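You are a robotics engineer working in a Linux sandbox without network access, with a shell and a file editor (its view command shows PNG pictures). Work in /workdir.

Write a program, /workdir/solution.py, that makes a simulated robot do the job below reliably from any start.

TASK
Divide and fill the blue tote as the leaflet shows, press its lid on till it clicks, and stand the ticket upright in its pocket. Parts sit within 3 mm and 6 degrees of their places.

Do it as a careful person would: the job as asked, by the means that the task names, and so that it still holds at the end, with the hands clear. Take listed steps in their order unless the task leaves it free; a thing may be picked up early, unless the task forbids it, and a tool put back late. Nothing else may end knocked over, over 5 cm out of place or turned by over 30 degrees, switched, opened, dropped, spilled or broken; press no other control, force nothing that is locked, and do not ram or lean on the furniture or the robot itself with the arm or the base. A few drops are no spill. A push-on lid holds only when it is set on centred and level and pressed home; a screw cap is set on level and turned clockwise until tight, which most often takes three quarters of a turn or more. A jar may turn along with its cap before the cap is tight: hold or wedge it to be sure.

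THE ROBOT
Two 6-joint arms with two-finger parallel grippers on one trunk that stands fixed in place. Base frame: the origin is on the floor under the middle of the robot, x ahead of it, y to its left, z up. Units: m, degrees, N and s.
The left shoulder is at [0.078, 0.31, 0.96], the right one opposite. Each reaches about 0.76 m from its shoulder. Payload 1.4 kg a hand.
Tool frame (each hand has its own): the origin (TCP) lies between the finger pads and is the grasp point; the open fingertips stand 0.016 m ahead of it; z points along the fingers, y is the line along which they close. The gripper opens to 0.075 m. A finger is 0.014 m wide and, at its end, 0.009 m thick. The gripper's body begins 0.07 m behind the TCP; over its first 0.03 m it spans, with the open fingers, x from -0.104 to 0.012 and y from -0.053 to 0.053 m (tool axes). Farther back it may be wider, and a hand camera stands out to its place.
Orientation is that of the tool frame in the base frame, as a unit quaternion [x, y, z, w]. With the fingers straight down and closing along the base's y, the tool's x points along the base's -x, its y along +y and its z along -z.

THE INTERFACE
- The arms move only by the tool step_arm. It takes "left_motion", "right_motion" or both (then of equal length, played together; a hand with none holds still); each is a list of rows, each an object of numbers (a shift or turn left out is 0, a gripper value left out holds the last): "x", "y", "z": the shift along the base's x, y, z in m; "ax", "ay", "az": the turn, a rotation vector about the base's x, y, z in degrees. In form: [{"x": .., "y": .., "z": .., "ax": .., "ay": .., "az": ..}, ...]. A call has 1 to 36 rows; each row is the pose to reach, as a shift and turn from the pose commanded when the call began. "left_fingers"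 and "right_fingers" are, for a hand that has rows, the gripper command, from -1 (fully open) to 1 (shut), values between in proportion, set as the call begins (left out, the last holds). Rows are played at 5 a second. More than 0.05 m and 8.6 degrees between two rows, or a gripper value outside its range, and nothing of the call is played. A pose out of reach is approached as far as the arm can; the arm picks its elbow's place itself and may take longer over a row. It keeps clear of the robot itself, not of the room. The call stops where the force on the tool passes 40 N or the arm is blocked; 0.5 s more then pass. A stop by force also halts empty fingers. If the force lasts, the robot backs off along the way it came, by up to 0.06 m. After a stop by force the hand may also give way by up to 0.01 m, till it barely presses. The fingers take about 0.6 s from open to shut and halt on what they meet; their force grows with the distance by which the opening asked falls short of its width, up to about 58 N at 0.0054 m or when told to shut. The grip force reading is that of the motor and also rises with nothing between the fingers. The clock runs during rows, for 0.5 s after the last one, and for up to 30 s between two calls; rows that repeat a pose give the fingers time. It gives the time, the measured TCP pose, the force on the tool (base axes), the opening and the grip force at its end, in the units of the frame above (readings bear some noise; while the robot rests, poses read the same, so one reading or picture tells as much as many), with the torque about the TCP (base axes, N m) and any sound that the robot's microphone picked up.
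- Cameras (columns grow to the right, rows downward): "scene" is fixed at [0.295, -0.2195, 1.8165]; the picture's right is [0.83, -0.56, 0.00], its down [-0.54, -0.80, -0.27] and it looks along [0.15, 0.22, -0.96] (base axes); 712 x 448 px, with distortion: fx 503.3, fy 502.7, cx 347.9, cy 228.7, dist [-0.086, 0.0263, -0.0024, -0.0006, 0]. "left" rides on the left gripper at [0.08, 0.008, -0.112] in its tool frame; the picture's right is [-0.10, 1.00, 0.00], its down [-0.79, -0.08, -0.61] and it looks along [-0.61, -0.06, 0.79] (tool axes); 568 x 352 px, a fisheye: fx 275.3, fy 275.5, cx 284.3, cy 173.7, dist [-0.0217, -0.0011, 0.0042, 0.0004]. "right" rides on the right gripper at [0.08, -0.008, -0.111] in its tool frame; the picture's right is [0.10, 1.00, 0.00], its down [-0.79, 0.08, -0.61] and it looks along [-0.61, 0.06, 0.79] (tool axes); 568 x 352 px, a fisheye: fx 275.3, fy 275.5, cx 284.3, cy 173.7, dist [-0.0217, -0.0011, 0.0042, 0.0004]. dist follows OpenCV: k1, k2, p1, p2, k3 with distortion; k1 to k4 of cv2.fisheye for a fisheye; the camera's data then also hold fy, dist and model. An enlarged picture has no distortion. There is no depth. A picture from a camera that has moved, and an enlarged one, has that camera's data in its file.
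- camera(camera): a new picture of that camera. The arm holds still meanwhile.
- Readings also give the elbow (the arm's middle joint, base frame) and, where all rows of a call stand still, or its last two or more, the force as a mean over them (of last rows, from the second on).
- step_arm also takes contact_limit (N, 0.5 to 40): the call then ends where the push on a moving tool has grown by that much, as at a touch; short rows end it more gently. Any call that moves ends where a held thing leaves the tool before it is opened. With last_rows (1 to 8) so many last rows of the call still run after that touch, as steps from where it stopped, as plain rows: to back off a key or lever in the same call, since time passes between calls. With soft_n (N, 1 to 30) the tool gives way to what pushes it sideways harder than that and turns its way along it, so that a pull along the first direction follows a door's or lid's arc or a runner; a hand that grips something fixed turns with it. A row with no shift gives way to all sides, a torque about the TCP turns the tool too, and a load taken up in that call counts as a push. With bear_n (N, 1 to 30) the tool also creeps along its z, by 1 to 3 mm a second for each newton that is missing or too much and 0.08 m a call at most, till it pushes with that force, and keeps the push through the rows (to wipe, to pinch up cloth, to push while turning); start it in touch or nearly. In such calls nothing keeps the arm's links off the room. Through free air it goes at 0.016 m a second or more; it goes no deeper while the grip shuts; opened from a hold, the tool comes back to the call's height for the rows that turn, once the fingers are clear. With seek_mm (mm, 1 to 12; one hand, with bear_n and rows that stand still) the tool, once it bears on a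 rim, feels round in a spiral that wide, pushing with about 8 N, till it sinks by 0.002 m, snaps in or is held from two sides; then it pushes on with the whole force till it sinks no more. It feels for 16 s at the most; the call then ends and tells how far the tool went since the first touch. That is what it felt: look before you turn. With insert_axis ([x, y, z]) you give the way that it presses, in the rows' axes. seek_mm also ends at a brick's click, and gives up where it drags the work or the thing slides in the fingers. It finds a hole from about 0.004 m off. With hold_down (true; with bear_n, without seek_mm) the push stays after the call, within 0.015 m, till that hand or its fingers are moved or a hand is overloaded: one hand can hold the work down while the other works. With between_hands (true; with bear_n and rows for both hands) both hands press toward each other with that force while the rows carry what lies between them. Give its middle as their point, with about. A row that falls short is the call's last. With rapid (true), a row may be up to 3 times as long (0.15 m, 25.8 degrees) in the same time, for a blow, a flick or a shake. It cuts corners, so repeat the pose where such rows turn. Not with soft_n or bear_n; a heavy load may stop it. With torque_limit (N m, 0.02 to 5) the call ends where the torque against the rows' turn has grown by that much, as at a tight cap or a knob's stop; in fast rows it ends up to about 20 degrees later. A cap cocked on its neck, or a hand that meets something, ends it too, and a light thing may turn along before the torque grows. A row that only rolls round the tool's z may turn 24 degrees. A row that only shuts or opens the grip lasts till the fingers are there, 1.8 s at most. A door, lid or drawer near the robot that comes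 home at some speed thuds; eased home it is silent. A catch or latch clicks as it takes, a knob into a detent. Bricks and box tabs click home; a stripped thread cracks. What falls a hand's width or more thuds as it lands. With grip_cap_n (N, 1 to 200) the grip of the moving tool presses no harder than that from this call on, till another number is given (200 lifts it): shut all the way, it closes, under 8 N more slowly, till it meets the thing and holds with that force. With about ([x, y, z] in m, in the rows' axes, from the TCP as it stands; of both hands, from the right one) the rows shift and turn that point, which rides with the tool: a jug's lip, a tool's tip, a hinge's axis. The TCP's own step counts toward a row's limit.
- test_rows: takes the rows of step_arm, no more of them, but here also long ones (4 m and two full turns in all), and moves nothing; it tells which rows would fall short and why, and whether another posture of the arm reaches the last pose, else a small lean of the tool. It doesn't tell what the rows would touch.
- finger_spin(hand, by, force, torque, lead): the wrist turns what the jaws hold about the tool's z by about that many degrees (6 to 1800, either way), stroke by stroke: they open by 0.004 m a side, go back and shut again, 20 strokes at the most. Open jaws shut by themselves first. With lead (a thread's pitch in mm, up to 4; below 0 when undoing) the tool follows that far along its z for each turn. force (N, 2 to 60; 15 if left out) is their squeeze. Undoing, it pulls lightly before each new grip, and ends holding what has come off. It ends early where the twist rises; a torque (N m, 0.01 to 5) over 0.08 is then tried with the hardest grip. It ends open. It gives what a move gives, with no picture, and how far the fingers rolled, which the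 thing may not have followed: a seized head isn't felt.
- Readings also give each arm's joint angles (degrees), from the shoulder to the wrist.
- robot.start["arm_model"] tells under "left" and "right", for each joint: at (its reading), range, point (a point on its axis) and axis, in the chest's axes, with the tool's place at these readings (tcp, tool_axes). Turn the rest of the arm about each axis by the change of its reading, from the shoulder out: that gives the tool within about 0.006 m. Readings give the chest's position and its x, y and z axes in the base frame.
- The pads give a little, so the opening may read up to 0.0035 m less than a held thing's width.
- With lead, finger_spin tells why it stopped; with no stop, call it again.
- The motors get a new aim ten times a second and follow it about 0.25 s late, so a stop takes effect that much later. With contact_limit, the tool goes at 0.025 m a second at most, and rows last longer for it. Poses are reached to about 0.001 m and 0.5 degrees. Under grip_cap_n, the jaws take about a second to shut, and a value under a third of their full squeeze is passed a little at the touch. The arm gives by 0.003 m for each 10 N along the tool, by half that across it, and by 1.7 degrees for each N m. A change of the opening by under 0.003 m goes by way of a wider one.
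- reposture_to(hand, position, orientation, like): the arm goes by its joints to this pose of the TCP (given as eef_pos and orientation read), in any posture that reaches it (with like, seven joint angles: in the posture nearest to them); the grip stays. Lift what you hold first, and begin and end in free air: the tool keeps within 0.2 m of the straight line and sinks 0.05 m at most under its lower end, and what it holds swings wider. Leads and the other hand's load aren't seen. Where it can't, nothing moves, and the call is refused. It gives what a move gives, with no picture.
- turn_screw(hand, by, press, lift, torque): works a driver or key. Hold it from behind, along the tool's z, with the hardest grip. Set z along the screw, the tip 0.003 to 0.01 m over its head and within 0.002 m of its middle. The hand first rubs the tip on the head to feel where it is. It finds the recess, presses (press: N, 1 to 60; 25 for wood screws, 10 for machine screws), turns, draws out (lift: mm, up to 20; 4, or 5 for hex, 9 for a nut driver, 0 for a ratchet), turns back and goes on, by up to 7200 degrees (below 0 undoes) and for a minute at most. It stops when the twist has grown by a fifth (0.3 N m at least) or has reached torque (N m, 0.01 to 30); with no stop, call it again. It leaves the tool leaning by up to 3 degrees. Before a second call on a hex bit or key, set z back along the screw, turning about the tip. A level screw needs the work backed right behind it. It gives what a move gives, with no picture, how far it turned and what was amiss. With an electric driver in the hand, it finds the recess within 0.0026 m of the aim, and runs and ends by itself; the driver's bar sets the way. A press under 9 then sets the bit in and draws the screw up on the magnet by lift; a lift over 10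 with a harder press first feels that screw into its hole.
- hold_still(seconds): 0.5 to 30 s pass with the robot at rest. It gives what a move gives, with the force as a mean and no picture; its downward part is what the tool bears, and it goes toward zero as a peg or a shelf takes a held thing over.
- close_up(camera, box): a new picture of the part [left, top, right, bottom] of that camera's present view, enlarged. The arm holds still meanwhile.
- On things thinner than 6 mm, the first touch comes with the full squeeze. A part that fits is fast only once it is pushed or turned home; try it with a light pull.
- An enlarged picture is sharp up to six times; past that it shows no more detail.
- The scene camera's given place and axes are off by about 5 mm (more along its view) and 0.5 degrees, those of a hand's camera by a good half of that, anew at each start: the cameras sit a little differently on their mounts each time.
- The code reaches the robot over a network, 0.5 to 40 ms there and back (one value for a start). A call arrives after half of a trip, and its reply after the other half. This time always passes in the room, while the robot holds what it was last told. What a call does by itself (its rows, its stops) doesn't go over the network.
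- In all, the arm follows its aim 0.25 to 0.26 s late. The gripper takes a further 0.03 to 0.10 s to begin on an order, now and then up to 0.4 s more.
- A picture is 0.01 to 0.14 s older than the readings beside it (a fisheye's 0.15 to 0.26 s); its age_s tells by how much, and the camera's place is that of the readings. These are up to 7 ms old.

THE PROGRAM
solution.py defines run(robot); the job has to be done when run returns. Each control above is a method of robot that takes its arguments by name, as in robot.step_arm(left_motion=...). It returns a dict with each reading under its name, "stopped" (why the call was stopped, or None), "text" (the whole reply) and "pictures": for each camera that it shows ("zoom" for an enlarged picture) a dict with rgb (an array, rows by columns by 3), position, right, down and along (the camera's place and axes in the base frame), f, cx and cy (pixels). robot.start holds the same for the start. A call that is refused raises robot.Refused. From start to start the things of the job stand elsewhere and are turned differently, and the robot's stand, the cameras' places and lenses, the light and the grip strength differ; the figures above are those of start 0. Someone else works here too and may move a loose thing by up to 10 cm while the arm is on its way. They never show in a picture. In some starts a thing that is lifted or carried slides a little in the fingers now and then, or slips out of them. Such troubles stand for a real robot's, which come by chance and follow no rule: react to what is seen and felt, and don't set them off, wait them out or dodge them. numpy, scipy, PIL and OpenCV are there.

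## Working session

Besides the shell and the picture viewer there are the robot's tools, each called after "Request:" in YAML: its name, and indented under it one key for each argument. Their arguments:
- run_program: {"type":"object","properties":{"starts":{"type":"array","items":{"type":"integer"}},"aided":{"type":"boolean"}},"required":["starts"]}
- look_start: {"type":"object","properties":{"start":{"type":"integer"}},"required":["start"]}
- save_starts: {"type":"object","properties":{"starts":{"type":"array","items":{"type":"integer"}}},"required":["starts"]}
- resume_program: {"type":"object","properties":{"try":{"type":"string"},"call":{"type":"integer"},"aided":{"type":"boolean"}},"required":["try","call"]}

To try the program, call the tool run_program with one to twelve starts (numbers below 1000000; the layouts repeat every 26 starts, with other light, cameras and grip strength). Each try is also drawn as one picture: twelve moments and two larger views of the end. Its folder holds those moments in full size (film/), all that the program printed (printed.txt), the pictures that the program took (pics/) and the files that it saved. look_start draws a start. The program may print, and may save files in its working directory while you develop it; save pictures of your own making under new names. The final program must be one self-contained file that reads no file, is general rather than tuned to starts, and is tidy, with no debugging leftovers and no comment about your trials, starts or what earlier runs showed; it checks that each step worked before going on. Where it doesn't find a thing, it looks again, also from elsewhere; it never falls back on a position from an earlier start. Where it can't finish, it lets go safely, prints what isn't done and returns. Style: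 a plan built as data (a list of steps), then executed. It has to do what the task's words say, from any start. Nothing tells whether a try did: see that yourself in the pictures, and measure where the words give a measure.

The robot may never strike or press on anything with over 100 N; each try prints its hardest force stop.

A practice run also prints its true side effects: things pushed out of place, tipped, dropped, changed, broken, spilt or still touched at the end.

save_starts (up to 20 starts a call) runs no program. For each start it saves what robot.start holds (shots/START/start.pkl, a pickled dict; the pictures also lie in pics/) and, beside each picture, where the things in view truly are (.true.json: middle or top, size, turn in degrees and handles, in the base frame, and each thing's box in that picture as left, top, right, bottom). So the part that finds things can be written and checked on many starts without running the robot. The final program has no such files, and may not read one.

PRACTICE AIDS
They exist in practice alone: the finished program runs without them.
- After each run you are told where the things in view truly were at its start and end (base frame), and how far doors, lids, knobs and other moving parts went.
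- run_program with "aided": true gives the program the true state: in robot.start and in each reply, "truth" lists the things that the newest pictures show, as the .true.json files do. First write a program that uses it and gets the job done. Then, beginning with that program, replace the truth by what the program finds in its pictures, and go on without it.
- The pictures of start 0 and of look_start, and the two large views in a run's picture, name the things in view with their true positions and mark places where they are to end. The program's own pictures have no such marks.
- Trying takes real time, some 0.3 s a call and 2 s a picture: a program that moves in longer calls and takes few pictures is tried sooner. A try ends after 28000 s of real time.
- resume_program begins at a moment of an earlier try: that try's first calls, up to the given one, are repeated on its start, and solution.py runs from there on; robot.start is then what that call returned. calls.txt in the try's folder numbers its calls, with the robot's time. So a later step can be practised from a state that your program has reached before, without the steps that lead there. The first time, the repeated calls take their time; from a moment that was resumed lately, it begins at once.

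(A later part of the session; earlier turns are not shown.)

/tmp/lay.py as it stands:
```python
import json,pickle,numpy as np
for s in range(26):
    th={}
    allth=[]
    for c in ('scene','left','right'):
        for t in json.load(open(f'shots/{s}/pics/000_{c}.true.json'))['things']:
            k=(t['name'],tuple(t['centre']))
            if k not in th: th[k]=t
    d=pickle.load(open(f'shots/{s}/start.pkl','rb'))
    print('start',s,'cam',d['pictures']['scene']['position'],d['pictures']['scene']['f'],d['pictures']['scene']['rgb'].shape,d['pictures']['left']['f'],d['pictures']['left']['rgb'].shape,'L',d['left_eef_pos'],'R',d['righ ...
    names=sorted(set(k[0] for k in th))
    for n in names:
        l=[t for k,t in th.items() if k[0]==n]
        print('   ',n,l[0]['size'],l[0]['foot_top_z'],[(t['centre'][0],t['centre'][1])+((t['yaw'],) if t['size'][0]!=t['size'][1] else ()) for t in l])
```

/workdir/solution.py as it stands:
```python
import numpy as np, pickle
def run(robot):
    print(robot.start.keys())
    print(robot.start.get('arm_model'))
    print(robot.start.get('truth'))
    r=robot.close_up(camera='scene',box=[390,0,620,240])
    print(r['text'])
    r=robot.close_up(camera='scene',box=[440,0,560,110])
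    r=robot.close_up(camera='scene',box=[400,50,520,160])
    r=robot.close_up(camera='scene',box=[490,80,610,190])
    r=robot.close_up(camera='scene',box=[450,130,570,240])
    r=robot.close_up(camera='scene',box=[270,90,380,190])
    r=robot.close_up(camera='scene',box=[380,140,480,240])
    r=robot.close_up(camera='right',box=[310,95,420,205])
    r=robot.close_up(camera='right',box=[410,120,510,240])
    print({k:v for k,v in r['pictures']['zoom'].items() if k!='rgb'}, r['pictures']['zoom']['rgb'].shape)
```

```bash
cd /workdir; ls runs/003_start0 runs/003_start0/pics; head -c 3000 runs/003_start0/printed.txt; python3 /tmp/lay.py | tail -n +127 | cut -c1-220
```

```text
runs/003_start0:
calls.txt
film
film.png
pics
printed.txt
solution.py

runs/003_start0/pics:
000_left.json
000_left.png
000_right.json
000_right.png
000_scene.json
000_scene.png
001_zoom.json
001_zoom.png
002_zoom.json
002_zoom.png
003_zoom.json
003_zoom.png
004_zoom.json
004_zoom.png
005_zoom.json
005_zoom.png
006_zoom.json
006_zoom.png
007_zoom.json
007_zoom.png
008_zoom.json
008_zoom.png
009_zoom.json
009_zoom.png
dict_keys(['stopped', 'text', 'time', 'left_eef_pos', 'left_orientation', 'left_ft_force', 'left_ft_torque', 'left_width', 'left_grip_force', 'left_joint angles', 'left_elbow', 'right_eef_pos', 'right_orientation', 'right_ft_force', 'right_ft_torque', 'right_width', 'right_grip_force', 'right_joint angles', 'right_elbow', 'chest position', 'chest axes', 'truth', 'pictures', 'arm_model'])
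{'left': {'at': [-28.86, 5.91, 0.0, 101.99, 72.03, 90.77, -28.57], 'range': [[-148.0, 173.0], [-88.0, 118.0], [0.0, 0.0], [2.0, 175.0], [-88.0, 88.0], [2.0, 178.0], [-118.0, 118.0]], 'point': [[0.06, 0.3, -0.0409], [0.0775, 0.3096, 0.0], [0.0775, 0.3096, 0.0], [0.1013, 0.3227, 0.2626], [0.3217, 0.4442, 0.2444], [0.3563, 0.4633, 0.1704], [0.3215, 0.4447, 0.1351]], 'axis': [[0.0, 0.0, -1.0], [-0.4827, 0.8758, 0.0], [0.0, 0.0, 0.0], [-0.4827, 0.8758, 0.0], [-0.4827, 0.8758, 0.0], [0.8758, 0.4827, 0.0013], [0.0053, -0.0124, 0.9999]], 'slides': [False, False, False, False, False, False, False], 'tcp': [0.2769, 0.4461, 0.0043], 'tool_axes': [[-1.0, -0.0052, 0.0053], [-0.0051, 0.9999, 0.0124], [-0.0053, 0.0124, -0.9999]]}, 'right': {'at': [28.73, 12.39, 0.0, 81.81, 85.49, 89.52, 28.63], 'range': [[-148.0, 173.0], [-88.0, 118.0], [0.0, 0.0], [2.0, 175.0], [-88.0, 88.0], [2.0, 178.0], [-118.0, 118.0]], 'point': [[0.06, -0.3, -0.0409], [0.0775, -0.2904, 0.0], [0.0775, -0.2904, 0.0], [0.1272, -0.2631, 0.2579], [0.3453, -0.1436, 0.2998], [0.3803, -0.1244, 0.226], [0.3457, -0.1431, 0.1905]], 'axis': [[0.0, 0.0, 1.0], [-0.4806, 0.8769, 0.0], [0.0, 0.0, 0.0], [-0.4806, 0.8769, 0.0], [-0.4806, 0.8769, 0.0], [-0.8769, -0.4806, -0.0055], [0.0008, 0.0101, -1.0]], 'slides': [False, False, False, False, False, False, False], 'tcp': [0.3018, -0.1418, 0.0594], 'tool_axes': [[-1.0, -0.0017, -0.0008], [-0.0017, 0.9999, 0.0101], [0.0008, 0.0101, -1.0]]}}
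[{'name': 'blue tote', 'centre': [0.452, -0.001, 0.765], 'size': [0.132, 0.126, 0.044], 'yaw': 16.0, 'tilt': 0, 'foot_top_z': [0.743, 0.787]}, {'name': 'long divider', 'centre': [0.475, 0.221, 0.765], 'size': [0.125, 0.003, 0.038], 'yaw': -76.0, 'tilt': 0, 'foot_top_z': [0.746, 0.784]}, {'name': 'short divider', 'centre': [0.549, 0.238, 0.765], 'size': [0.108, 0.003, 0.038], 'yaw': -76.0, 'tilt': 0, 'foot_top_z': [0.746, 0.784]}, {'name': 'long divider', 'centre': [0.512, 0.23, 0.765], 'size': [0.125, 0.003, 0.038], 'yaw': -76.0, 'tilt': 0, 'foot_top_z': [0.746, 0.784]}, {'name': 'short divider', 'centre': [0.586, 0.247, 0.765], 'size': [0.108, 0.003, 0.038], 'yaw': -76.0, 'tilt': 0, 'foot_top_z': [0.746, 0.784]}, {'name': 'blacked spacer tube', 'centre': [0.526, 0.116, 0.77], 'size': [0.025, 0.025, 0.06], 'yaw': -104.0, 'tilt': 0, 'foot_top_z': [0.74, 0.8]}, {'name': 'blacked spacer tube', 'centre': [0.527, -0.427, 0.77], 'size': [0.025, 0.025, 0.06], 'yaw': 141.0, 'tilt': 0, 'foot_top_z': [0.74, 0.8]}, {'name': 'blacked spacer tube', 'centre': [0.522, -0.165, 0.77], 'size': [0.025, 0.025, 0.06], 'yaw': -121.0, 'tilt': 0, 'foot_top_z': [start 14 cam [ 0.156  -0.8512  1.0738] 566.9 (448, 712, 3) 275.3 (352, 568, 3) L [0.3212, 0.1007, 0.9669] R [0.346, -0.1885, 0.9663] [0.0004, -0.0003, 0.9611] 16
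    anodised grip sleeve [0.036, 0.036, 0.06] [0.74, 0.8] [(0.481, -0.363), (0.537, -0.14), (0.366, -0.17)]
    batch ticket [0.064, 0.001, 0.044] [0.746, 0.79] [(0.334, 0.238, -87.0)]
    blacked spacer tube [0.025, 0.025, 0.06] [0.74, 0.8] [(0.311, 0.14), (0.364, -0.26), (0.569, -0.312)]
    blue tote [0.132, 0.126, 0.044] [0.743, 0.787] [(0.372, -0.007, 89.0)]
    grooved chrome ferrule [0.03, 0.03, 0.06] [0.74, 0.8] [(0.657, -0.237), (0.305, -0.162), (0.438, -0.3)]
    long divider [0.125, 0.003, 0.038] [0.746, 0.784] [(0.372, 0.239, -87.0), (0.41, 0.241, -87.0)]
    short divider [0.108, 0.003, 0.038] [0.746, 0.784] [(0.448, 0.243, -87.0), (0.486, 0.245, -87.0)]
    tote lid [0.139, 0.122, 0.054] [0.74, 0.794] [(0.544, -0.01, -90.0)]
start 15 cam [0.1221 0.1043 1.8038] 466.8 (448, 712, 3) 275.3 (352, 568, 3) L [0.2893, 0.4215, 0.9649] R [0.2898, -0.1637, 1.0254] [-0.0002, -0.0007, 0.9596] 16
    anodised grip sleeve [0.036, 0.036, 0.06] [0.74, 0.8] [(0.282, -0.396), (0.482, -0.335), (0.384, -0.348)]
    batch ticket [0.064, 0.001, 0.044] [0.746, 0.79] [(0.374, 0.282, -113.0)]
    blacked spacer tube [0.025, 0.025, 0.06] [0.74, 0.8] [(0.551, -0.157), (0.25, -0.212), (0.389, -0.244)]
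    blue tote [0.132, 0.126, 0.044] [0.743, 0.787] [(0.338, 0.015, 11.0)]
    grooved chrome ferrule [0.03, 0.03, 0.06] [0.74, 0.8] [(0.408, -0.148), (0.262, -0.275), (0.33, -0.137)]
    long divider [0.125, 0.003, 0.038] [0.746, 0.784] [(0.409, 0.268, -113.0), (0.444, 0.253, -113.0)]
    short divider [0.108, 0.003, 0.038] [0.746, 0.784] [(0.479, 0.238, -113.0), (0.514, 0.223, -113.0)]
    tote lid [0.139, 0.122, 0.054] [0.74, 0.794] [(0.494, 0.04, -90.0)]
start 16 cam [ 0.2304 -0.2867  1.7143] 545.4 (448, 712, 3) 275.3 (352, 568, 3) L [0.2939, 0.1603, 0.9879] R [0.304, -0.1346, 1.0155] [0.0007, -0.0008, 0.9598] 16
    anodised grip sleeve [0.036, 0.036, 0.06] [0.74, 0.8] [(0.521, -0.301), (0.551, -0.019), (0.433, -0.225)]
    batch ticket [0.064, 0.001, 0.044] [0.746, 0.79] [(0.287, 0.283, -93.0)]
    blacked spacer tube [0.025, 0.025, 0.06] [0.74, 0.8] [(0.309, -0.209), (0.355, -0.235), (0.371, -0.185)]
    blue tote [0.132, 0.126, 0.044] [0.743, 0.787] [(0.366, 0.076, 60.0)]
    grooved chrome ferrule [0.03, 0.03, 0.06] [0.74, 0.8] [(0.589, -0.144), (0.487, -0.144), (0.545, -0.083)]
    long divider [0.125, 0.003, 0.038] [0.746, 0.784] [(0.325, 0.281, -93.0), (0.363, 0.279, -93.0)]
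    short divider [0.108, 0.003, 0.038] [0.746, 0.784] [(0.401, 0.278, -93.0), (0.439, 0.276, -93.0)]
    tote lid [0.139, 0.122, 0.054] [0.74, 0.794] [(0.557, 0.126, -1.0)]
start 17 cam [ 0.1631 -0.5405  1.6401] 416.9 (448, 712, 3) 275.3 (352, 568, 3) L [0.315, 0.1072, 0.9687] R [0.256, -0.4713, 0.9653] [0.0009, -0.0008, 0.9599] 16
    anodised grip sleeve [0.036, 0.036, 0.06] [0.74, 0.8] [(0.503, -0.307), (0.591, -0.079), (0.417, -0.27)]
    batch ticket [0.064, 0.001, 0.044] [0.746, 0.79] [(0.419, 0.208, -60.0)]
    blacked spacer tube [0.025, 0.025, 0.06] [0.74, 0.8] [(0.42, -0.153), (0.361, -0.244), (0.499, -0.128)]
    blue tote [0.132, 0.126, 0.044] [0.743, 0.787] [(0.405, 0.043, 177.0)]
    grooved chrome ferrule [0.03, 0.03, 0.06] [0.74, 0.8] [(0.368, -0.117), (0.511, -0.198), (0.586, -0.174)]
    long divider [0.125, 0.003, 0.038] [0.746, 0.784] [(0.452, 0.227, -60.0), (0.485, 0.246, -60.0)]
    short divider [0.108, 0.003, 0.038] [0.746, 0.784] [(0.518, 0.265, -60.0), (0.551, 0.284, -60.0)]
    tote lid [0.139, 0.122, 0.054] [0.74, 0.794] [(0.599, 0.038, -95.0)]
start 18 cam [0.0503 0.2784 2.1026] 566.9 (448, 712, 3) 275.3 (352, 568, 3) L [0.3262, 0.2257, 1.0001] R [0.2836, -0.4329, 1.0164] [-0.0004, 0.001, 0.9595] 16
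    anodised grip sleeve [0.036, 0.036, 0.06] [0.74, 0.8] [(0.523, -0.163), (0.33, -0.071), (0.434, -0.13)]
    batch ticket [0.064, 0.001, 0.044] [0.746, 0.79] [(0.409, 0.335, -99.0)]
    blacked spacer tube [0.025, 0.025, 0.06] [0.74, 0.8] [(0.635, -0.193), (0.356, -0.229), (0.335, -0.009)]
    blue tote [0.132, 0.126, 0.044] [0.743, 0.787] [(0.382, 0.128, -88.0)]
    grooved chrome ferrule [0.03, 0.03, 0.06] [0.74, 0.8] [(0.566, -0.066), (0.439, -0.003), (0.437, -0.062)]
    long divider [0.125, 0.003, 0.038] [0.746, 0.784] [(0.446, 0.329, -99.0), (0.484, 0.323, -99.0)]
    short divider [0.108, 0.003, 0.038] [0.746, 0.784] [(0.521, 0.317, -99.0), (0.559, 0.311, -99.0)]
    tote lid [0.139, 0.122, 0.054] [0.74, 0.794] [(0.557, 0.147, -92.0)]
start 19 cam [ 0.0972 -0.1839  1.7988] 443.7 (448, 712, 3) 275.3 (352, 568, 3) L [0.2808, 0.4339, 0.9639] R [0.2396, -0.4868, 0.9642] [0.0004, 0.0002, 0.9605] 16
    anodised grip sleeve [0.036, 0.036, 0.06] [0.74, 0.8] [(0.397, -0.282), (0.326, -0.225), (0.439, -0.379)]
    batch ticket [0.064, 0.001, 0.044] [0.746, 0.79] [(0.416, 0.302, -109.0)]
    blacked spacer tube [0.025, 0.025, 0.06] [0.74, 0.8] [(0.629, -0.331), (0.521, -0.312), (0.535, -0.129)]
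    blue tote [0.132, 0.126, 0.044] [0.743, 0.787] [(0.376, -0.028, 121.0)]
    grooved chrome ferrule [0.03, 0.03, 0.06] [0.74, 0.8] [(0.617, -0.19), (0.42, -0.159), (0.493, -0.25)]
    long divider [0.125, 0.003, 0.038] [0.746, 0.784] [(0.452, 0.29, -109.0), (0.488, 0.277, -109.0)]
    short divider [0.108, 0.003, 0.038] [0.746, 0.784] [(0.524, 0.265, -109.0), (0.56, 0.253, -109.0)]
    tote lid [0.139, 0.122, 0.054] [0.74, 0.794] [(0.546, 0.079, -93.0)]
start 20 cam [0.0987 0.7356 1.4754] 552.5 (448, 712, 3) 275.3 (352, 568, 3) L [0.334, 0.2142, 0.9661] R [0.3243, -0.0855, 0.9671] [-0.0005, -0.001, 0.9605] 16
    anodised grip sleeve [0.036, 0.036, 0.06] [0.74, 0.8] [(0.377, -0.231), (0.297, -0.205), (0.415, -0.062)]
    batch ticket [0.064, 0.001, 0.044] [0.746, 0.79] [(0.327, 0.387, -88.0)]
    blacked spacer tube [0.025, 0.025, 0.06] [0.74, 0.8] [(0.394, 0.287), (0.319, -0.06), (0.45, -0.232)]
    blue tote [0.132, 0.126, 0.044] [0.743, 0.787] [(0.36, 0.124, 116.0)]
    grooved chrome ferrule [0.03, 0.03, 0.06] [0.74, 0.8] [(0.496, -0.045), (0.492, 0.01), (0.431, -0.141)]
    long divider [0.125, 0.003, 0.038] [0.746, 0.784] [(0.365, 0.388, -88.0), (0.403, 0.389, -88.0)]
    short divider [0.108, 0.003, 0.038] [0.746, 0.784] [(0.44, 0.39, -88.0), (0.478, 0.391, -88.0)]
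    tote lid [0.139, 0.122, 0.054] [0.74, 0.794] [(0.545, 0.142, -91.0)]
start 21 cam [0.1172 1.0049 1.6869] 566.9 (448, 712, 3) 275.3 (352, 568, 3) L [0.288, 0.1726, 0.9902] R [0.2915, -0.4213, 0.9634] [-0.0005, 0.0008, 0.9601] 16
    anodised grip sleeve [0.036, 0.036, 0.06] [0.74, 0.8] [(0.538, -0.075), (0.423, -0.014), (0.398, -0.204)]
    batch ticket [0.064, 0.001, 0.044] [0.746, 0.79] [(0.39, 0.342, -61.0)]
    blacked spacer tube [0.025, 0.025, 0.06] [0.74, 0.8] [(0.485, -0.167), (0.52, 0.0), (0.556, -0.295)]
    blue tote [0.132, 0.126, 0.044] [0.743, 0.787] [(0.439, 0.134, -72.0)]
    grooved chrome ferrule [0.03, 0.03, 0.06] [0.74, 0.8] [(0.569, -0.181), (0.38, -0.1), (0.519, 0.263)]
    long divider [0.125, 0.003, 0.038] [0.746, 0.784] [(0.424, 0.36, -61.0), (0.457, 0.378, -61.0)]
    short divider [0.108, 0.003, 0.038] [0.746, 0.784] [(0.49, 0.397, -61.0), (0.524, 0.415, -61.0)]
    tote lid [0.139, 0.122, 0.054] [0.74, 0.794] [(0.597, 0.126, -89.0)]
start 22 cam [0.1384 0.2078 1.8315] 506.9 (448, 712, 3) 275.3 (352, 568, 3) L [0.2266, 0.5011, 1.0228] R [0.2893, -0.4183, 0.964] [-0.0004, -0.0007, 0.9604] 16
    anodised grip sleeve [0.036, 0.036, 0.06] [0.74, 0.8] [(0.684, -0.088), (0.433, -0.017), (0.562, -0.12)]
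    batch ticket [0.064, 0.001, 0.044] [0.746, 0.79] [(0.434, 0.352, -81.0)]
    blacked spacer tube [0.025, 0.025, 0.06] [0.74, 0.8] [(0.383, -0.072), (0.609, -0.014), (0.387, -0.173)]
    blue tote [0.132, 0.126, 0.044] [0.743, 0.787] [(0.487, 0.171, 70.0)]
    grooved chrome ferrule [0.03, 0.03, 0.06] [0.74, 0.8] [(0.536, -0.037), (0.501, -0.091), (0.671, -0.171)]
    long divider [0.125, 0.003, 0.038] [0.746, 0.784] [(0.472, 0.358, -81.0), (0.509, 0.365, -81.0)]
    short divider [0.108, 0.003, 0.038] [0.746, 0.784] [(0.547, 0.371, -81.0), (0.584, 0.377, -81.0)]
    tote lid [0.139, 0.122, 0.054] [0.74, 0.794] [(0.656, 0.165, -86.0)]
start 23 cam [0.1903 0.7293 1.5674] 566.9 (448, 712, 3) 275.3 (352, 568, 3) L [0.2061, 0.52, 0.9873] R [0.3025, -0.3947, 0.9953] [0.0003, 0.0011, 0.9598] 16
    anodised grip sleeve [0.036, 0.036, 0.06] [0.74, 0.8] [(0.668, 0.005), (0.422, 0.016), (0.472, -0.079)]
    batch ticket [0.064, 0.001, 0.044] [0.746, 0.79] [(0.5, 0.468, -115.0)]
    blacked spacer tube [0.025, 0.025, 0.06] [0.74, 0.8] [(0.603, -0.044), (0.405, -0.039), (0.484, -0.157)]
    blue tote [0.132, 0.126, 0.044] [0.743, 0.787] [(0.487, 0.178, -93.0)]
    grooved chrome ferrule [0.03, 0.03, 0.06] [0.74, 0.8] [(0.64, 0.103), (0.372, 0.099), (0.431, 0.339)]
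    long divider [0.125, 0.003, 0.038] [0.746, 0.784] [(0.535, 0.452, -115.0), (0.569, 0.436, -115.0)]
    short divider [0.108, 0.003, 0.038] [0.746, 0.784] [(0.604, 0.42, -115.0), (0.638, 0.404, -115.0)]
    tote lid [0.139, 0.122, 0.054] [0.74, 0.794] [(0.662, 0.21, -92.0)]
start 24 cam [0.2423 0.7462 1.5533] 566.9 (448, 712, 3) 275.3 (352, 568, 3) L [0.2064, 0.5082, 1.0199] R [0.2674, -0.0585, 1.0071] [-0.0003, 0.0014, 0.9597] 16
    anodised grip sleeve [0.036, 0.036, 0.06] [0.74, 0.8] [(0.561, -0.058), (0.521, 0.058), (0.377, 0.043)]
    batch ticket [0.064, 0.001, 0.044] [0.746, 0.79] [(0.422, 0.397, -74.0)]
    blacked spacer tube [0.025, 0.025, 0.06] [0.74, 0.8] [(0.446, -0.127), (0.403, -0.027), (0.309, 0.036)]
    blue tote [0.132, 0.126, 0.044] [0.743, 0.787] [(0.391, 0.194, 19.0)]
    grooved chrome ferrule [0.03, 0.03, 0.06] [0.74, 0.8] [(0.456, 0.039), (0.325, -0.152), (0.461, -0.206)]
    long divider [0.125, 0.003, 0.038] [0.746, 0.784] [(0.458, 0.407, -74.0), (0.495, 0.417, -74.0)]
    short divider [0.108, 0.003, 0.038] [0.746, 0.784] [(0.532, 0.427, -74.0), (0.568, 0.438, -74.0)]
    tote lid [0.139, 0.122, 0.054] [0.74, 0.794] [(0.56, 0.196, -87.0)]
start 25 cam [0.0578 0.8869 1.8256] 566.9 (448, 712, 3) 275.3 (352, 568, 3) L [0.2455, 0.4875, 0.9647] R [0.2788, -0.4376, 0.9622] [0.0003, 0.0004, 0.9597] 16
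    anodised grip sleeve [0.036, 0.036, 0.06] [0.74, 0.8] [(0.49, -0.284), (0.319, -0.007), (0.423, -0.214)]
    batch ticket [0.064, 0.001, 0.044] [0.746, 0.79] [(0.497, 0.274, -57.0)]
    blacked spacer tube [0.025, 0.025, 0.06] [0.74, 0.8] [(0.343, -0.085), (0.504, -0.194), (0.609, -0.122)]
    blue tote [0.132, 0.126, 0.044] [0.743, 0.787] [(0.441, 0.112, 77.0)]
    grooved chrome ferrule [0.03, 0.03, 0.06] [0.74, 0.8] [(0.415, -0.33), (0.511, -0.074), (0.46, -0.142)]
    long divider [0.125, 0.003, 0.038] [0.746, 0.784] [(0.529, 0.295, -57.0), (0.56, 0.316, -57.0)]
    short divider [0.108, 0.003, 0.038] [0.746, 0.784] [(0.592, 0.337, -57.0), (0.624, 0.358, -57.0)]
    tote lid [0.139, 0.122, 0.054] [0.74, 0.794] [(0.612, 0.112, -86.0)]
```

View /workdir/runs/003_start0/pics/001_zoom.png

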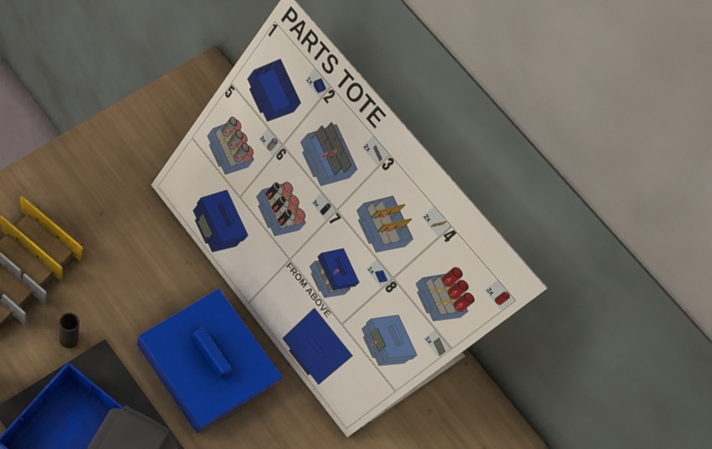

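```bash
cd /workdir/runs/003_start0/pics; python3 -c "
import cv2,numpy as np
ims=[cv2.imread(f'00{i}_zoom.png') for i in range(2,10)]
print([i.shape for i in ims])
ims=[cv2.resize(i,(700,700)) for i in ims]
cv2.imwrite('/tmp/m.png',np.vstack([np.hstack(ims[i:i+2]) for i in (0,2)]))
cv2.imwrite('/tmp/m2.png',np.vstack([np.hstack(ims[i:i+2]) for i in (4,6)]))
"
```

```text
[(449, 712, 3), (449, 712, 3), (449, 712, 3), (449, 712, 3), (449, 712, 3), (449, 712, 3), (568, 568, 3), (568, 568, 3)]
```

View /tmp/m.png

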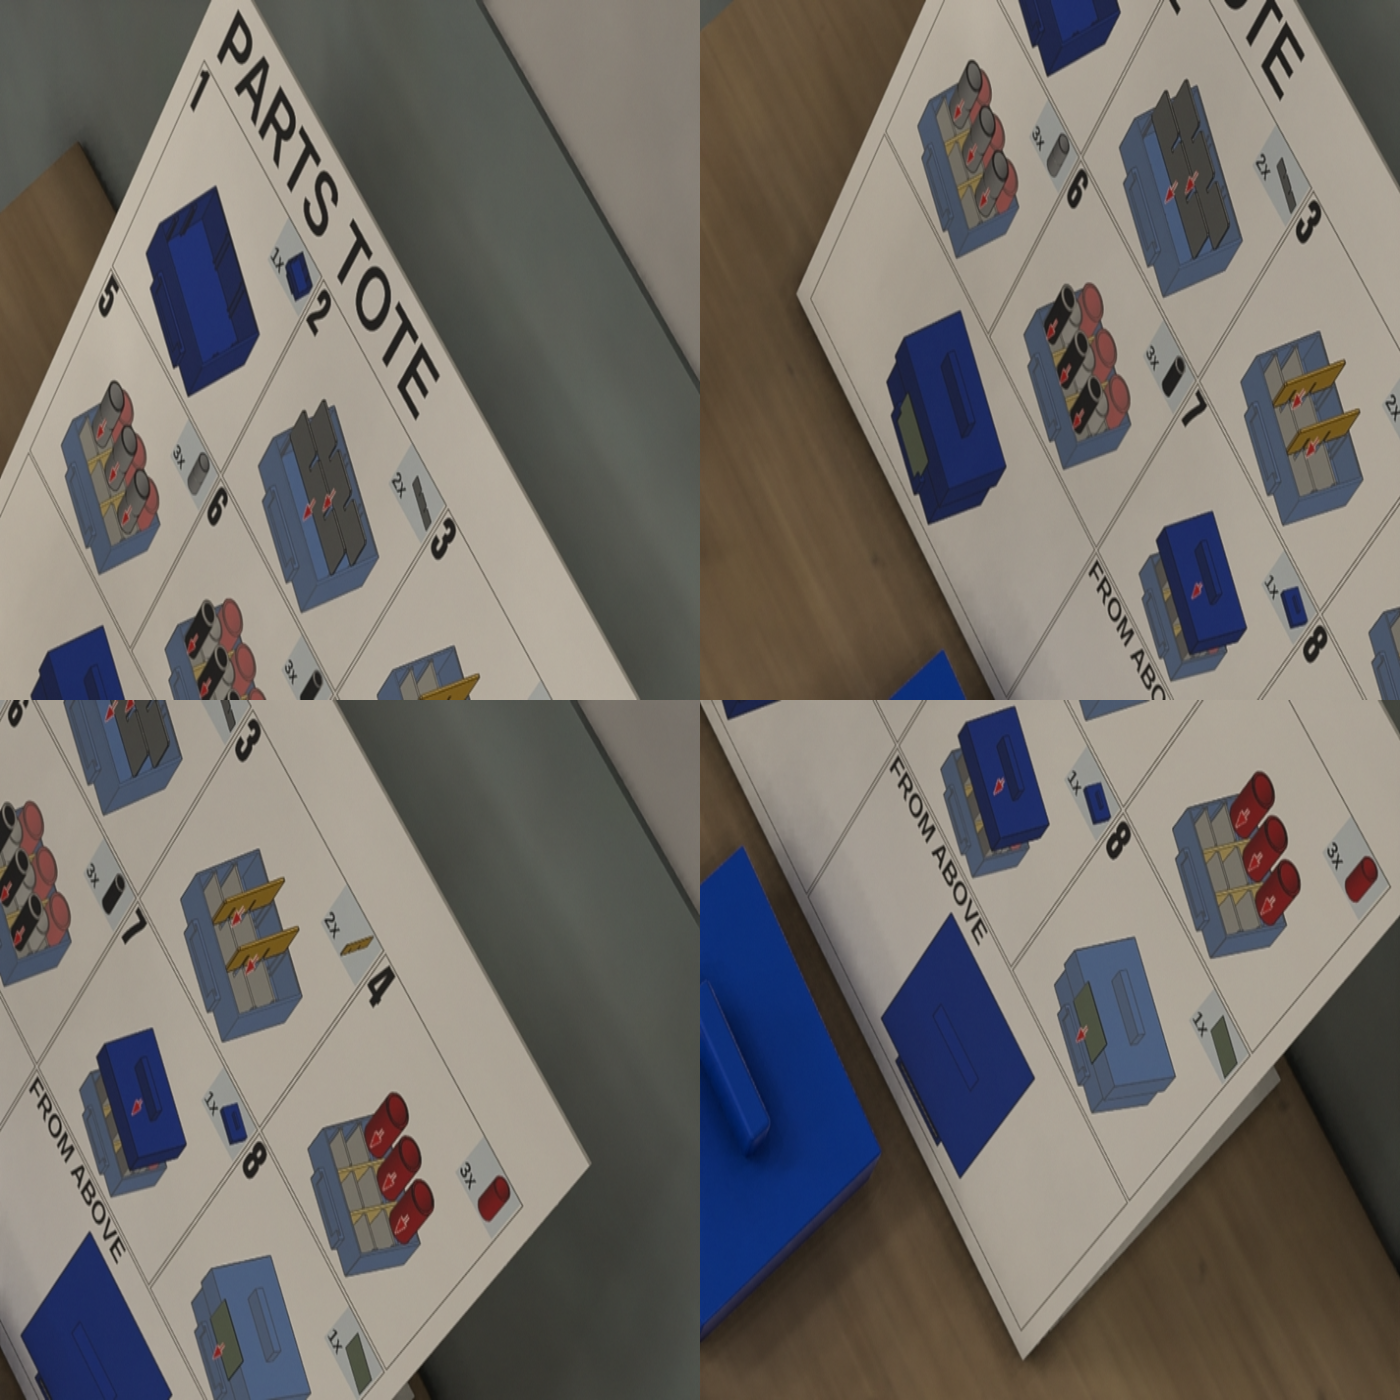

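View /tmp/m2.png

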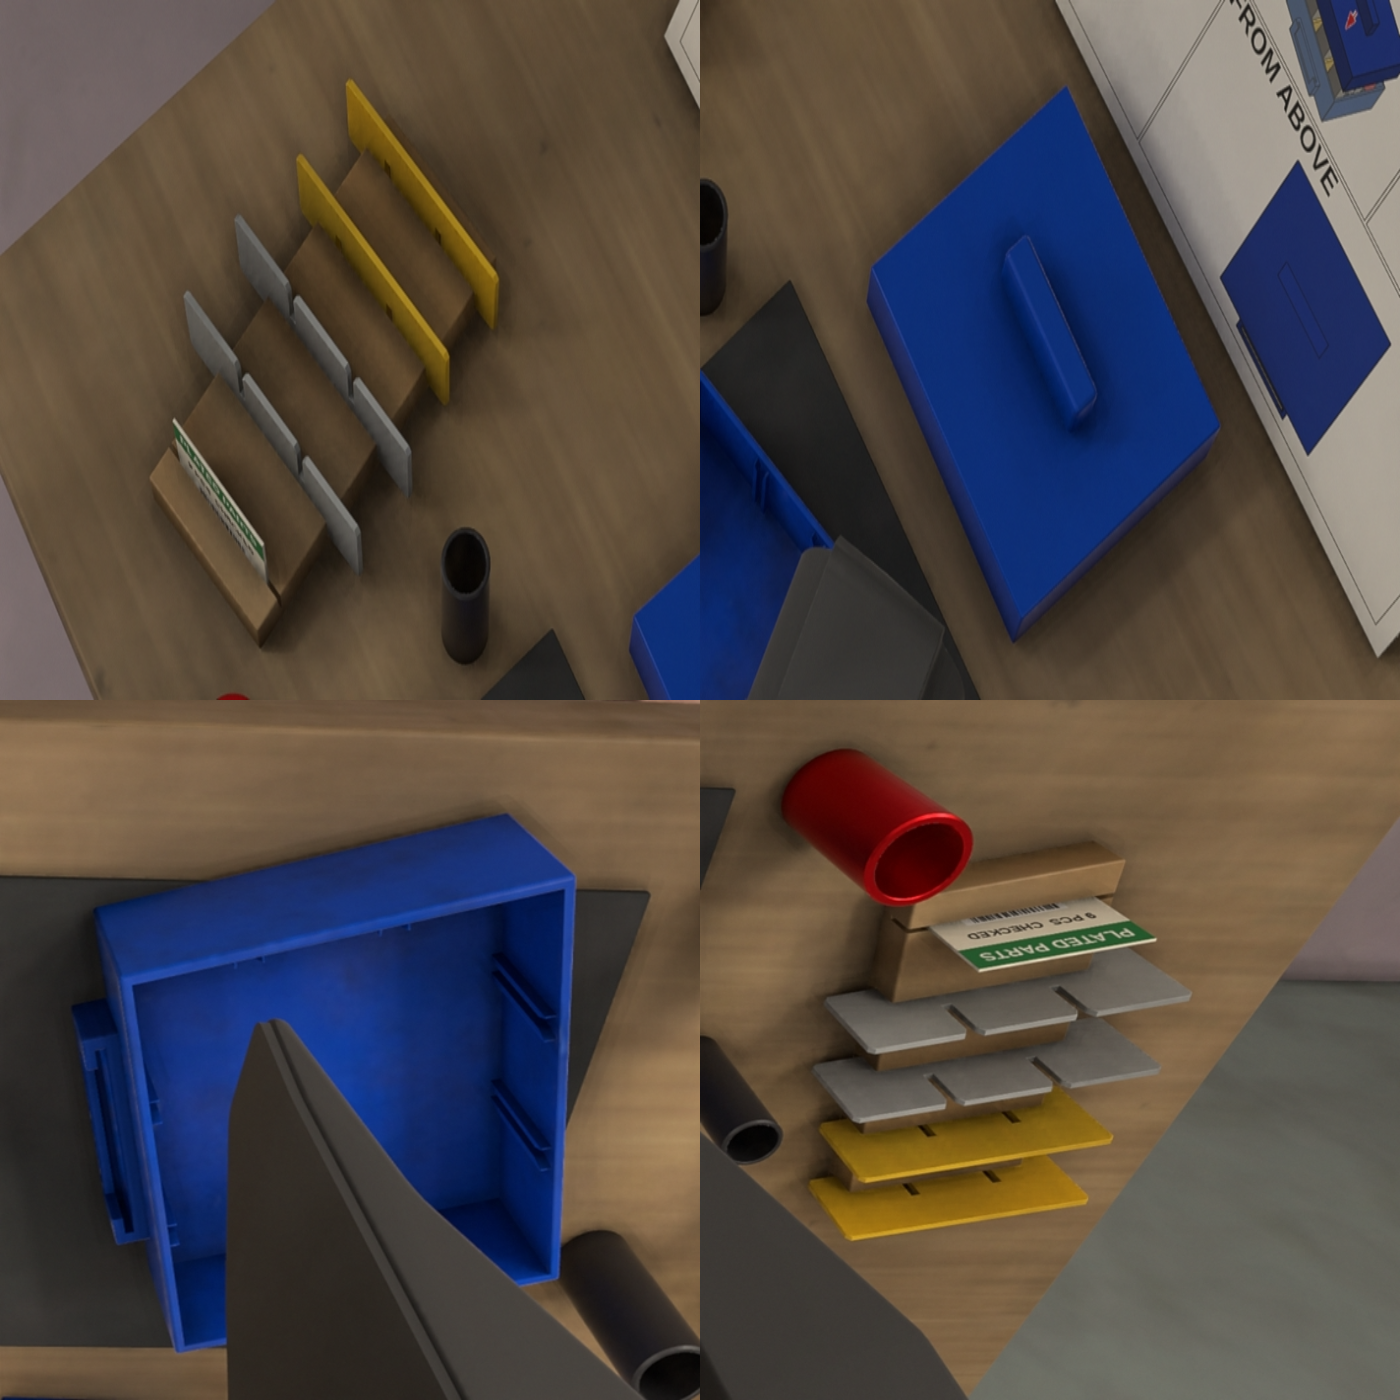

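```bash
cd /workdir; mkdir -p dev; cat > dev/leaf.py <<'E'
import json,pickle,numpy as np,cv2
def proj(p,P):
    R=np.array([p['right'],p['down'],p['along']]); X=(P-p['position'])@R.T
    K=np.array([[p['f'],0,p['cx']],[0,p['fy'],p['cy']],[0,0,1]])
    return cv2.projectPoints(X.reshape(-1,1,3),np.zeros(3),np.zeros(3),K,np.array(p['dist'],float))[0].reshape(-1,2)
out=[]
for s in range(26):
    d=pickle.load(open(f'shots/{s}/start.pkl','rb')); p=d['pictures']['scene']
    xs=np.linspace(0.95,0.15,240); ys=np.linspace(0.6,-0.5,330)
    X,Y=np.meshgrid(xs,ys,indexing='ij')
    uv=proj(p,np.stack([X,Y,0*X+0.78],-1).reshape(-1,3)).reshape(240,330,2).astype(np.float32)
    im=cv2.remap(p['rgb'][...,::-1].copy(),uv[...,0],uv[...,1],cv2.INTER_LINEAR)
    cv2.putText(im,str(s),(5,20),0,0.7,(0,255,255),2)
    out.append(im)
out+= [out[0]*0]*4
cv2.imwrite('/tmp/m.png',np.vstack([np.hstack(out[i:i+5]) for i in range(0,30,5)]))
E
python3 dev/leaf.py
```

```text
(no output)
```

View /tmp/m.png

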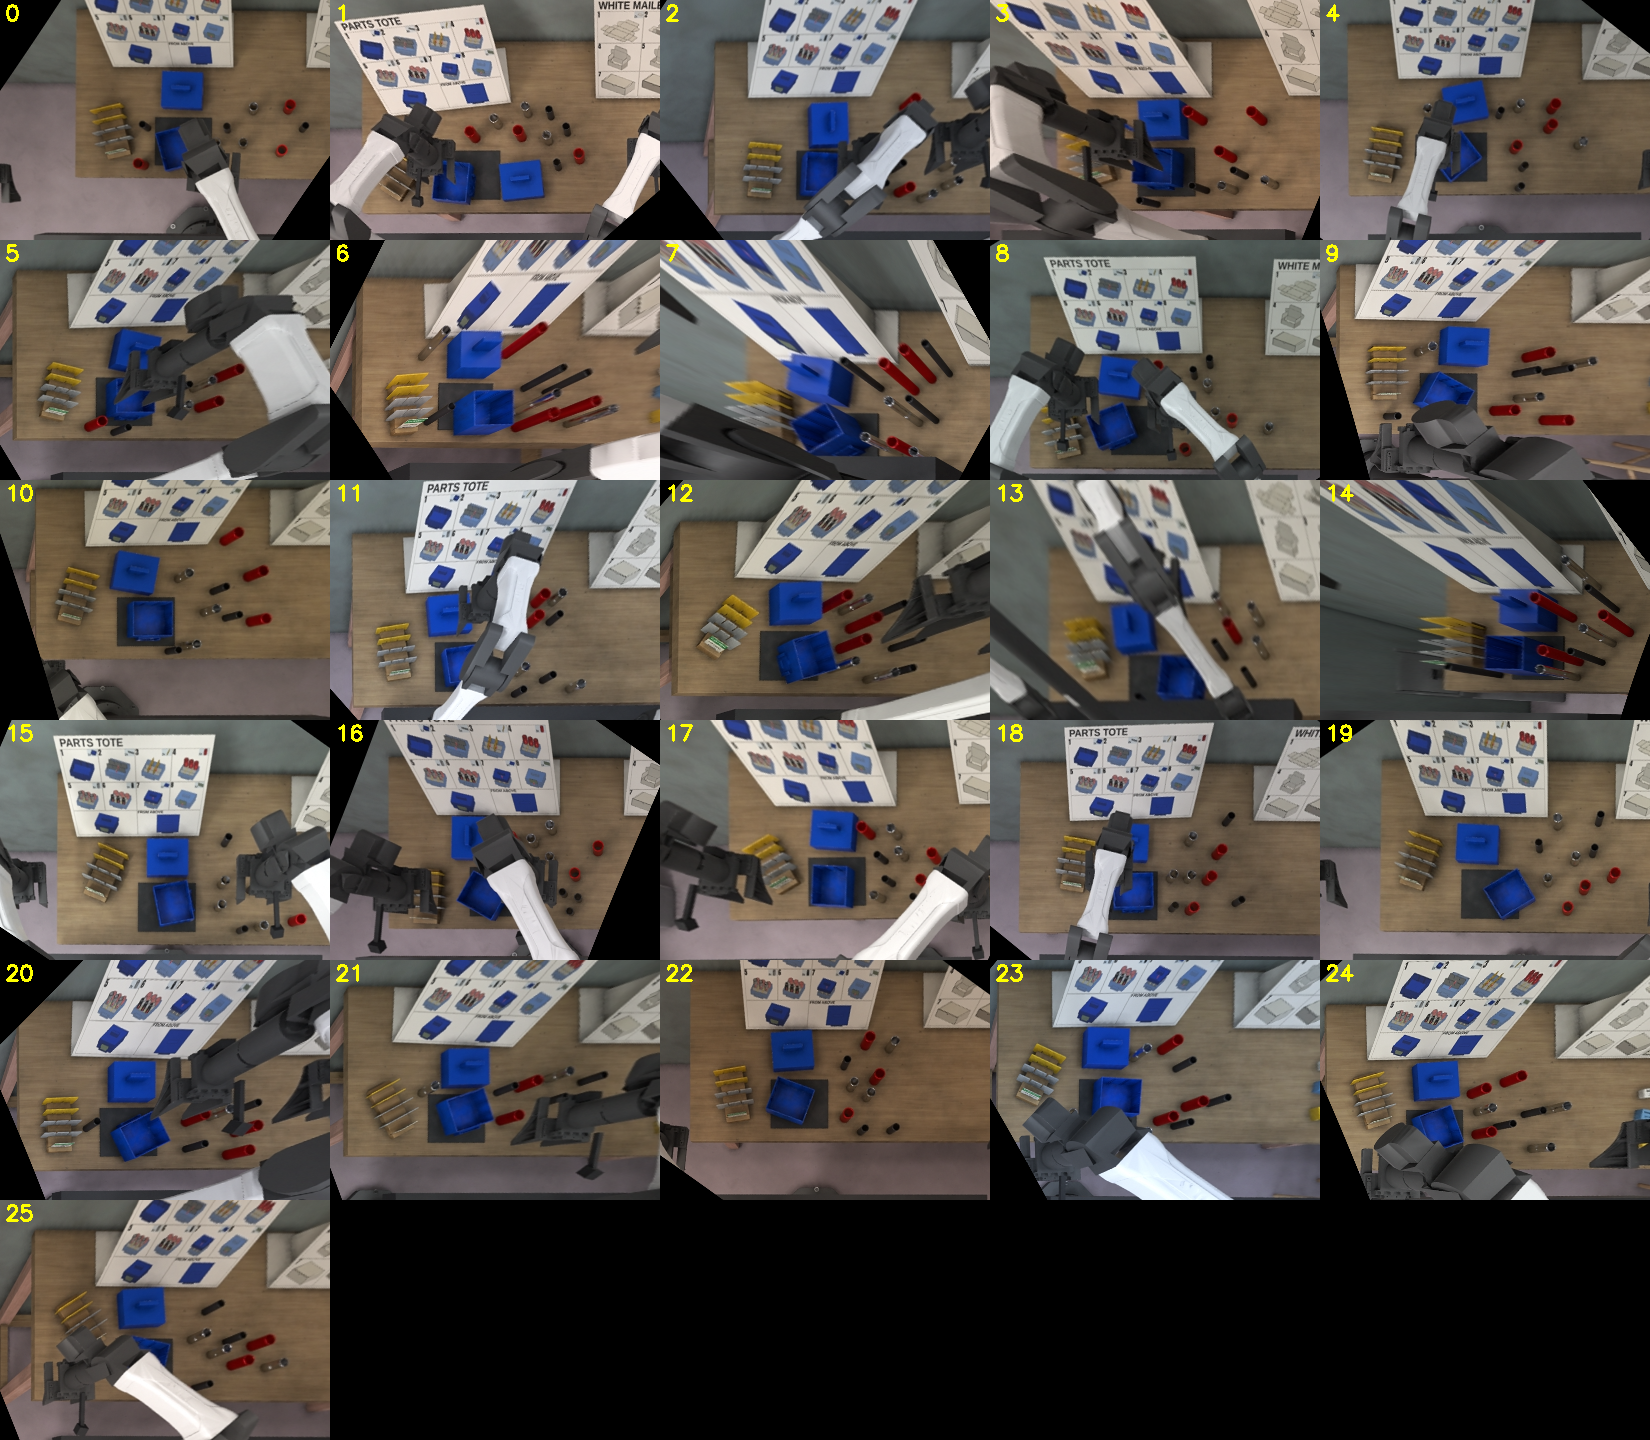

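```bash
cd /workdir; cat > dev/xbase.py <<'E'
import numpy as np, pickle, time
from scipy.spatial.transform import Rotation as Rot
def toolR(az, tilt=0., lean=0.):
    # fingers down, camera towards azimuth az+180; tilt>0: fingers point outward
    R0=np.array([[-1,0,0],[0,1,0],[0,0,-1.]])
    return Rot.from_euler('z',az,degrees=True).as_matrix()@Rot.from_euler('y',-tilt,degrees=True).as_matrix()@Rot.from_euler('x',lean,degrees=True).as_matrix()@R0
class X:
    def __init__(s,robot):
        s.r=robot; s.last=robot.start; s.log=[('start',{},robot.start)]
        s.cmd={h:(np.array(robot.start[h+'_eef_pos']),Rot.from_quat(robot.start[h+'_orientation']).as_matrix()) for h in('left','right')}
    def call(s,name,**k):
        t=time.time(); r=getattr(s.r,name)(**k); s.log.append((name,k,r)); s.dt=time.time()-t
        if 'left_eef_pos' in r: s.last=r
        return r
    def go(s,h,p,R,step=0.04,astep=7,hold=0,**k):
        p0,R0=s.cmd[h]; d=np.array(p)-p0; w=Rot.from_matrix(R@R0.T).as_rotvec(degrees=True)
        n=int(max(1,np.ceil(np.linalg.norm(d)/step),np.ceil(np.linalg.norm(w)/astep)))
        rows=[dict(zip(('x','y','z','ax','ay','az'),map(float,np.r_[d,w]*min(1,(i+1)/n)))) for i in range(n+hold)]
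        r=s.call('step_arm',**{h+'_motion':rows},**k); s.cmd[h]=(np.array(p,float),R)
        e=np.array(r[h+'_eef_pos'])-p; ew=Rot.from_matrix(Rot.from_quat(r[h+'_orientation']).as_matrix()@R.T).as_rotvec(degrees=True)
        print(len(s.log)-1,h,np.round(p,3),'err',np.round(e*1e3,1),np.round(ew,1),'F',r[h+'_ft_force'],'q',r[h+'_joint angles'],'w',r[h+'_width'],r['stopped'],list(r.get('pictures',{})),'t',r['time'],'dt %.1f'%s.dt)
        return r
    def save(s): pickle.dump(s.log,open('log.pkl','wb'))
def fish(p,P):
    Xc=(np.atleast_2d(P)-p['position'])@np.array([p['right'],p['down'],p['along']]).T
    r=np.hypot(Xc[:,0],Xc[:,1])+1e-12; th=np.arctan2(r,Xc[:,2]); k=p['dist']
    td=th*(1+k[0]*th**2+k[1]*th**4+k[2]*th**6+k[3]*th**8)
    return np.c_[p['cx']+p['f']*td*Xc[:,0]/r,p['cy']+p['fy']*td*Xc[:,1]/r]
E
cat > dev/x1.py <<'E'
def run(robot):
    x=X(robot); T={t['name']:t for t in robot.start['truth']}
    c=np.array(T['blue tote']['centre'])
    r=x.go('left',[0.33,0.2,1.0],toolR(0)); print(r['text'])
    for i,(dp,az,tilt) in enumerate([((0,0,.2),0,0),((0.03,0,.13),0,0),((0.03,0,.08),0,0),((0,-0.03,.13),-90,0),((0,0.03,.13),80,0),((0.02,-0.02,.13),-45,0),((0.07,0,.12),0,-20),((0.0,0,.12),0,25)]):
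        x.go('left',c+dp,toolR(az,tilt),hold=1)
        r=x.call('camera',camera='left'); p=r['pictures']['left']
        if i==0: print(r['text'])
        uv=fish(p,c+np.array([[a,b,z] for a in(-.08,.08) for b in(-.08,.08) for z in (-.02,.02)]))
        box=[int(max(0,uv[:,0].min())),int(max(0,uv[:,1].min())),int(min(568,uv[:,0].max())),int(min(352,uv[:,1].max()))]
        r=x.call('close_up',camera='left',box=box); z=r['pictures']['zoom']; print(box,r['text'],z['rgb'].shape,z['f'],z['cx'],z['cy'],x.dt)
    for box in ([0,0,568,352],[100,50,468,302],[234,124,334,224],[264,154,304,194],[184,154,384,194],[264,74,304,274],[20,20,120,120]):
        r=x.call('close_up',camera='left',box=box); z=r['pictures']['zoom']; print(box,r['text'],z['rgb'].shape,z['f'],z['cx'],z['cy'],z['along'],x.dt)
    x.save()
E
cat dev/xbase.py dev/x1.py > solution.py
```

```text
(no output)
```

Request:
run_program:
  starts: [18]
  aided: true

```text
start 18: the program ran to its end; ended at 23 s after 32 calls; force stops 0; side effects: none; picture: runs/004_start18/film.png
truly, at the start (base frame, m): blue tote middle [0.382, 0.128, 0.765], turned -88.0 degrees; long divider middle [0.446, 0.329, 0.765], turned -99.0 degrees; short divider middle [0.521, 0.317, 0.765], turned -99.0 degrees; long divider middle [0.484, 0.323, 0.765], turned -99.0 degrees; short divider middle [0.559, 0.311, 0.765], turned -99.0 degrees; blacked spacer tube middle [0.635, -0.193, 0.77], turned 34.0 degrees; blacked spacer tube middle [0.356, -0.229, 0.77], turned -65.0 degrees; blacked spacer tube middle [0.335, -0.009, 0.77], turned -22.0 degrees; grooved chrome ferrule middle [0.566, -0.066, 0.77], turned -119.0 degrees; grooved chrome ferrule middle [0.439, -0.003, 0.77], turned -73.0 degrees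; grooved chrome ferrule middle [0.437, -0.062, 0.77], turned -71.0 degrees; anodised grip sleeve middle [0.523, -0.163, 0.77], turned -128.0 degrees; anodised grip sleeve middle [0.33, -0.071, 0.77], turned 74.0 degrees; anodised grip sleeve middle [0.434, -0.13, 0.77], turned -47.0 degrees; batch ticket middle [0.409, 0.335, 0.768], turned -99.0 degrees; tote lid middle [0.557, 0.147, 0.767], turned -92.0 degrees
truly, at the end (base frame, m): blue tote middle [0.382, 0.128, 0.765], turned -88.0 degrees; long divider middle [0.446, 0.329, 0.765], turned -99.0 degrees; short divider middle [0.521, 0.317, 0.765], turned -99.0 degrees; long divider middle [0.484, 0.323, 0.765], turned -99.0 degrees; short divider middle [0.559, 0.311, 0.765], turned -99.0 degrees; blacked spacer tube middle [0.635, -0.193, 0.77], turned 34.0 degrees; blacked spacer tube middle [0.356, -0.229, 0.77], turned -65.0 degrees; blacked spacer tube middle [0.335, -0.009, 0.77], turned -22.0 degrees; grooved chrome ferrule middle [0.566, -0.066, 0.77], turned -119.0 degrees; grooved chrome ferrule middle [0.439, -0.003, 0.77], turned -73.0 degrees; grooved chrome ferrule middle [0.437, -0.062, 0.77], turned -71.0 degrees; anodised grip sleeve middle [0.523, -0.163, 0.77], turned -128.0 degrees; anodised grip sleeve middle [0.33, -0.071, 0.77], turned 74.0 degrees; anodised grip sleeve middle [0.434, -0.13, 0.77], turned -47.0 degrees; batch ticket middle [0.409, 0.335, 0.768], turned -99.0 degrees; tote lid middle [0.557, 0.147, 0.767], turned -92.0 degrees
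399, 172] 1.75 times; it has an f, cx and cy of its own (568, 568, 3) 480.8 313.3 484.9 0.7974374294281006
11 left [0.382 0.098 0.895] err [ 3.5  1.4 -4.2] [0.2 0.4 0.9] F [3.8, -1.4, -0.2] q [36.9, 32.7, 0.0, 82.8, 65.0, 89.9, -52.3] w 0.0749 None [] t 8.1 dt 1.5
[165, 0, 375, 150] 2.15 times; it has an f, cx and cy of its own (568, 568, 3) 591.5 327.8 548.0 0.8177535533905029
14 left [0.382 0.158 0.895] err [ 0.3 -0.8 -1.8] [ 0.3  0.5 -0.7] F [4.3, -0.9, -0.7] q [17.1, 19.5, 0.0, 101.8, 59.4, 90.1, 96.3] w 0.0749 None [] t 14.0 dt 2.5
[150, 0, 382, 161] 1.91 times; it has an f, cx and cy of its own (568, 568, 3) 525.7 336.3 513.5 0.744697093963623
17 left [0.402 0.108 0.895] err [ 2.4 -0.1  3.9] [-0.4 -0.7  1.1] F [-1.1, 2.4, -1.1] q [30.5, 37.9, 0.0, 72.5, 68.8, 90.0, -13.4] w 0.0749 None [] t 18.4 dt 1.7
[153, 0, 409, 164] 1.71 times; it has an f, cx and cy of its own (568, 568, 3) 470.6 292.8 485.8 0.7286195755004883
20 left [0.452 0.128 0.885] err [-26.5 -10.1   9. ] [ -4.1 -10.9 -23.4] F [0.2, -0.3, 0.1] q [25.5, 54.8, 0.0, 46.1, 87.5, 88.0, 1.6] w 0.0749 None [] t 20.2 dt 0.9
[153, 0, 397, 170] 1.81 times; it has an f, cx and cy of its own (568, 568, 3) 497.9 309.8 492.1 0.7801971435546875
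23 left [0.382 0.128 0.885] err [-26.9  -9.9   3.4] [ 12.9  -9.2 -19.4] F [5.1, -3.1, 0.9] q [40.9, 6.5, 0.0, 122.9, 24.1, 113.2, 12.8] w 0.0749 None [] t 22.4 dt 1.5
[113, 0, 374, 133] 1.60 times; it has an f, cx and cy of its own (568, 568, 3) 441.8 391.0 515.1 0.7797086238861084
[0, 0, 568, 352] 0.48 times; it has an f, cx and cy of its own (568, 568, 3) 132.4 283.8 283.8 [ 0.8965 -0.269  -0.352 ] 0.7663466930389404
[100, 50, 468, 302] 1.16 times; it has an f, cx and cy of its own (568, 568, 3) 319.1 284.5 279.5 [ 0.8965 -0.269  -0.3521] 0.82572340965271
[234, 124, 334, 224] 5.55 times; it has an f, cx and cy of its own (568, 568, 3) 1527.3 285.3 282.0 [ 0.8965 -0.269  -0.3521] 0.7522714138031006
[264, 154, 304, 194] 7.70 times; it has an f, cx and cy of its own (568, 568, 3) 2118.9 285.9 281.8 [ 0.8965 -0.269  -0.3521] 0.6853785514831543
[184, 154, 384, 194] 2.70 times; it has an f, cx and cy of its own (568, 568, 3) 743.3 284.9 283.1 [ 0.8965 -0.269  -0.3521] 0.7697789669036865
[264, 74, 304, 274] 2.70 times; it has an f, cx and cy of its own (568, 568, 3) 743.8 284.7 282.9 [ 0.8965 -0.269  -0.3521] 0.7405288219451904
[20, 20, 120, 120] 1.08 times; it has an f, cx and cy of its own (568, 568, 3) 296.3 635.4 635.4 [ 0.8965 -0.269  -0.3521] 0.9929964542388916
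```

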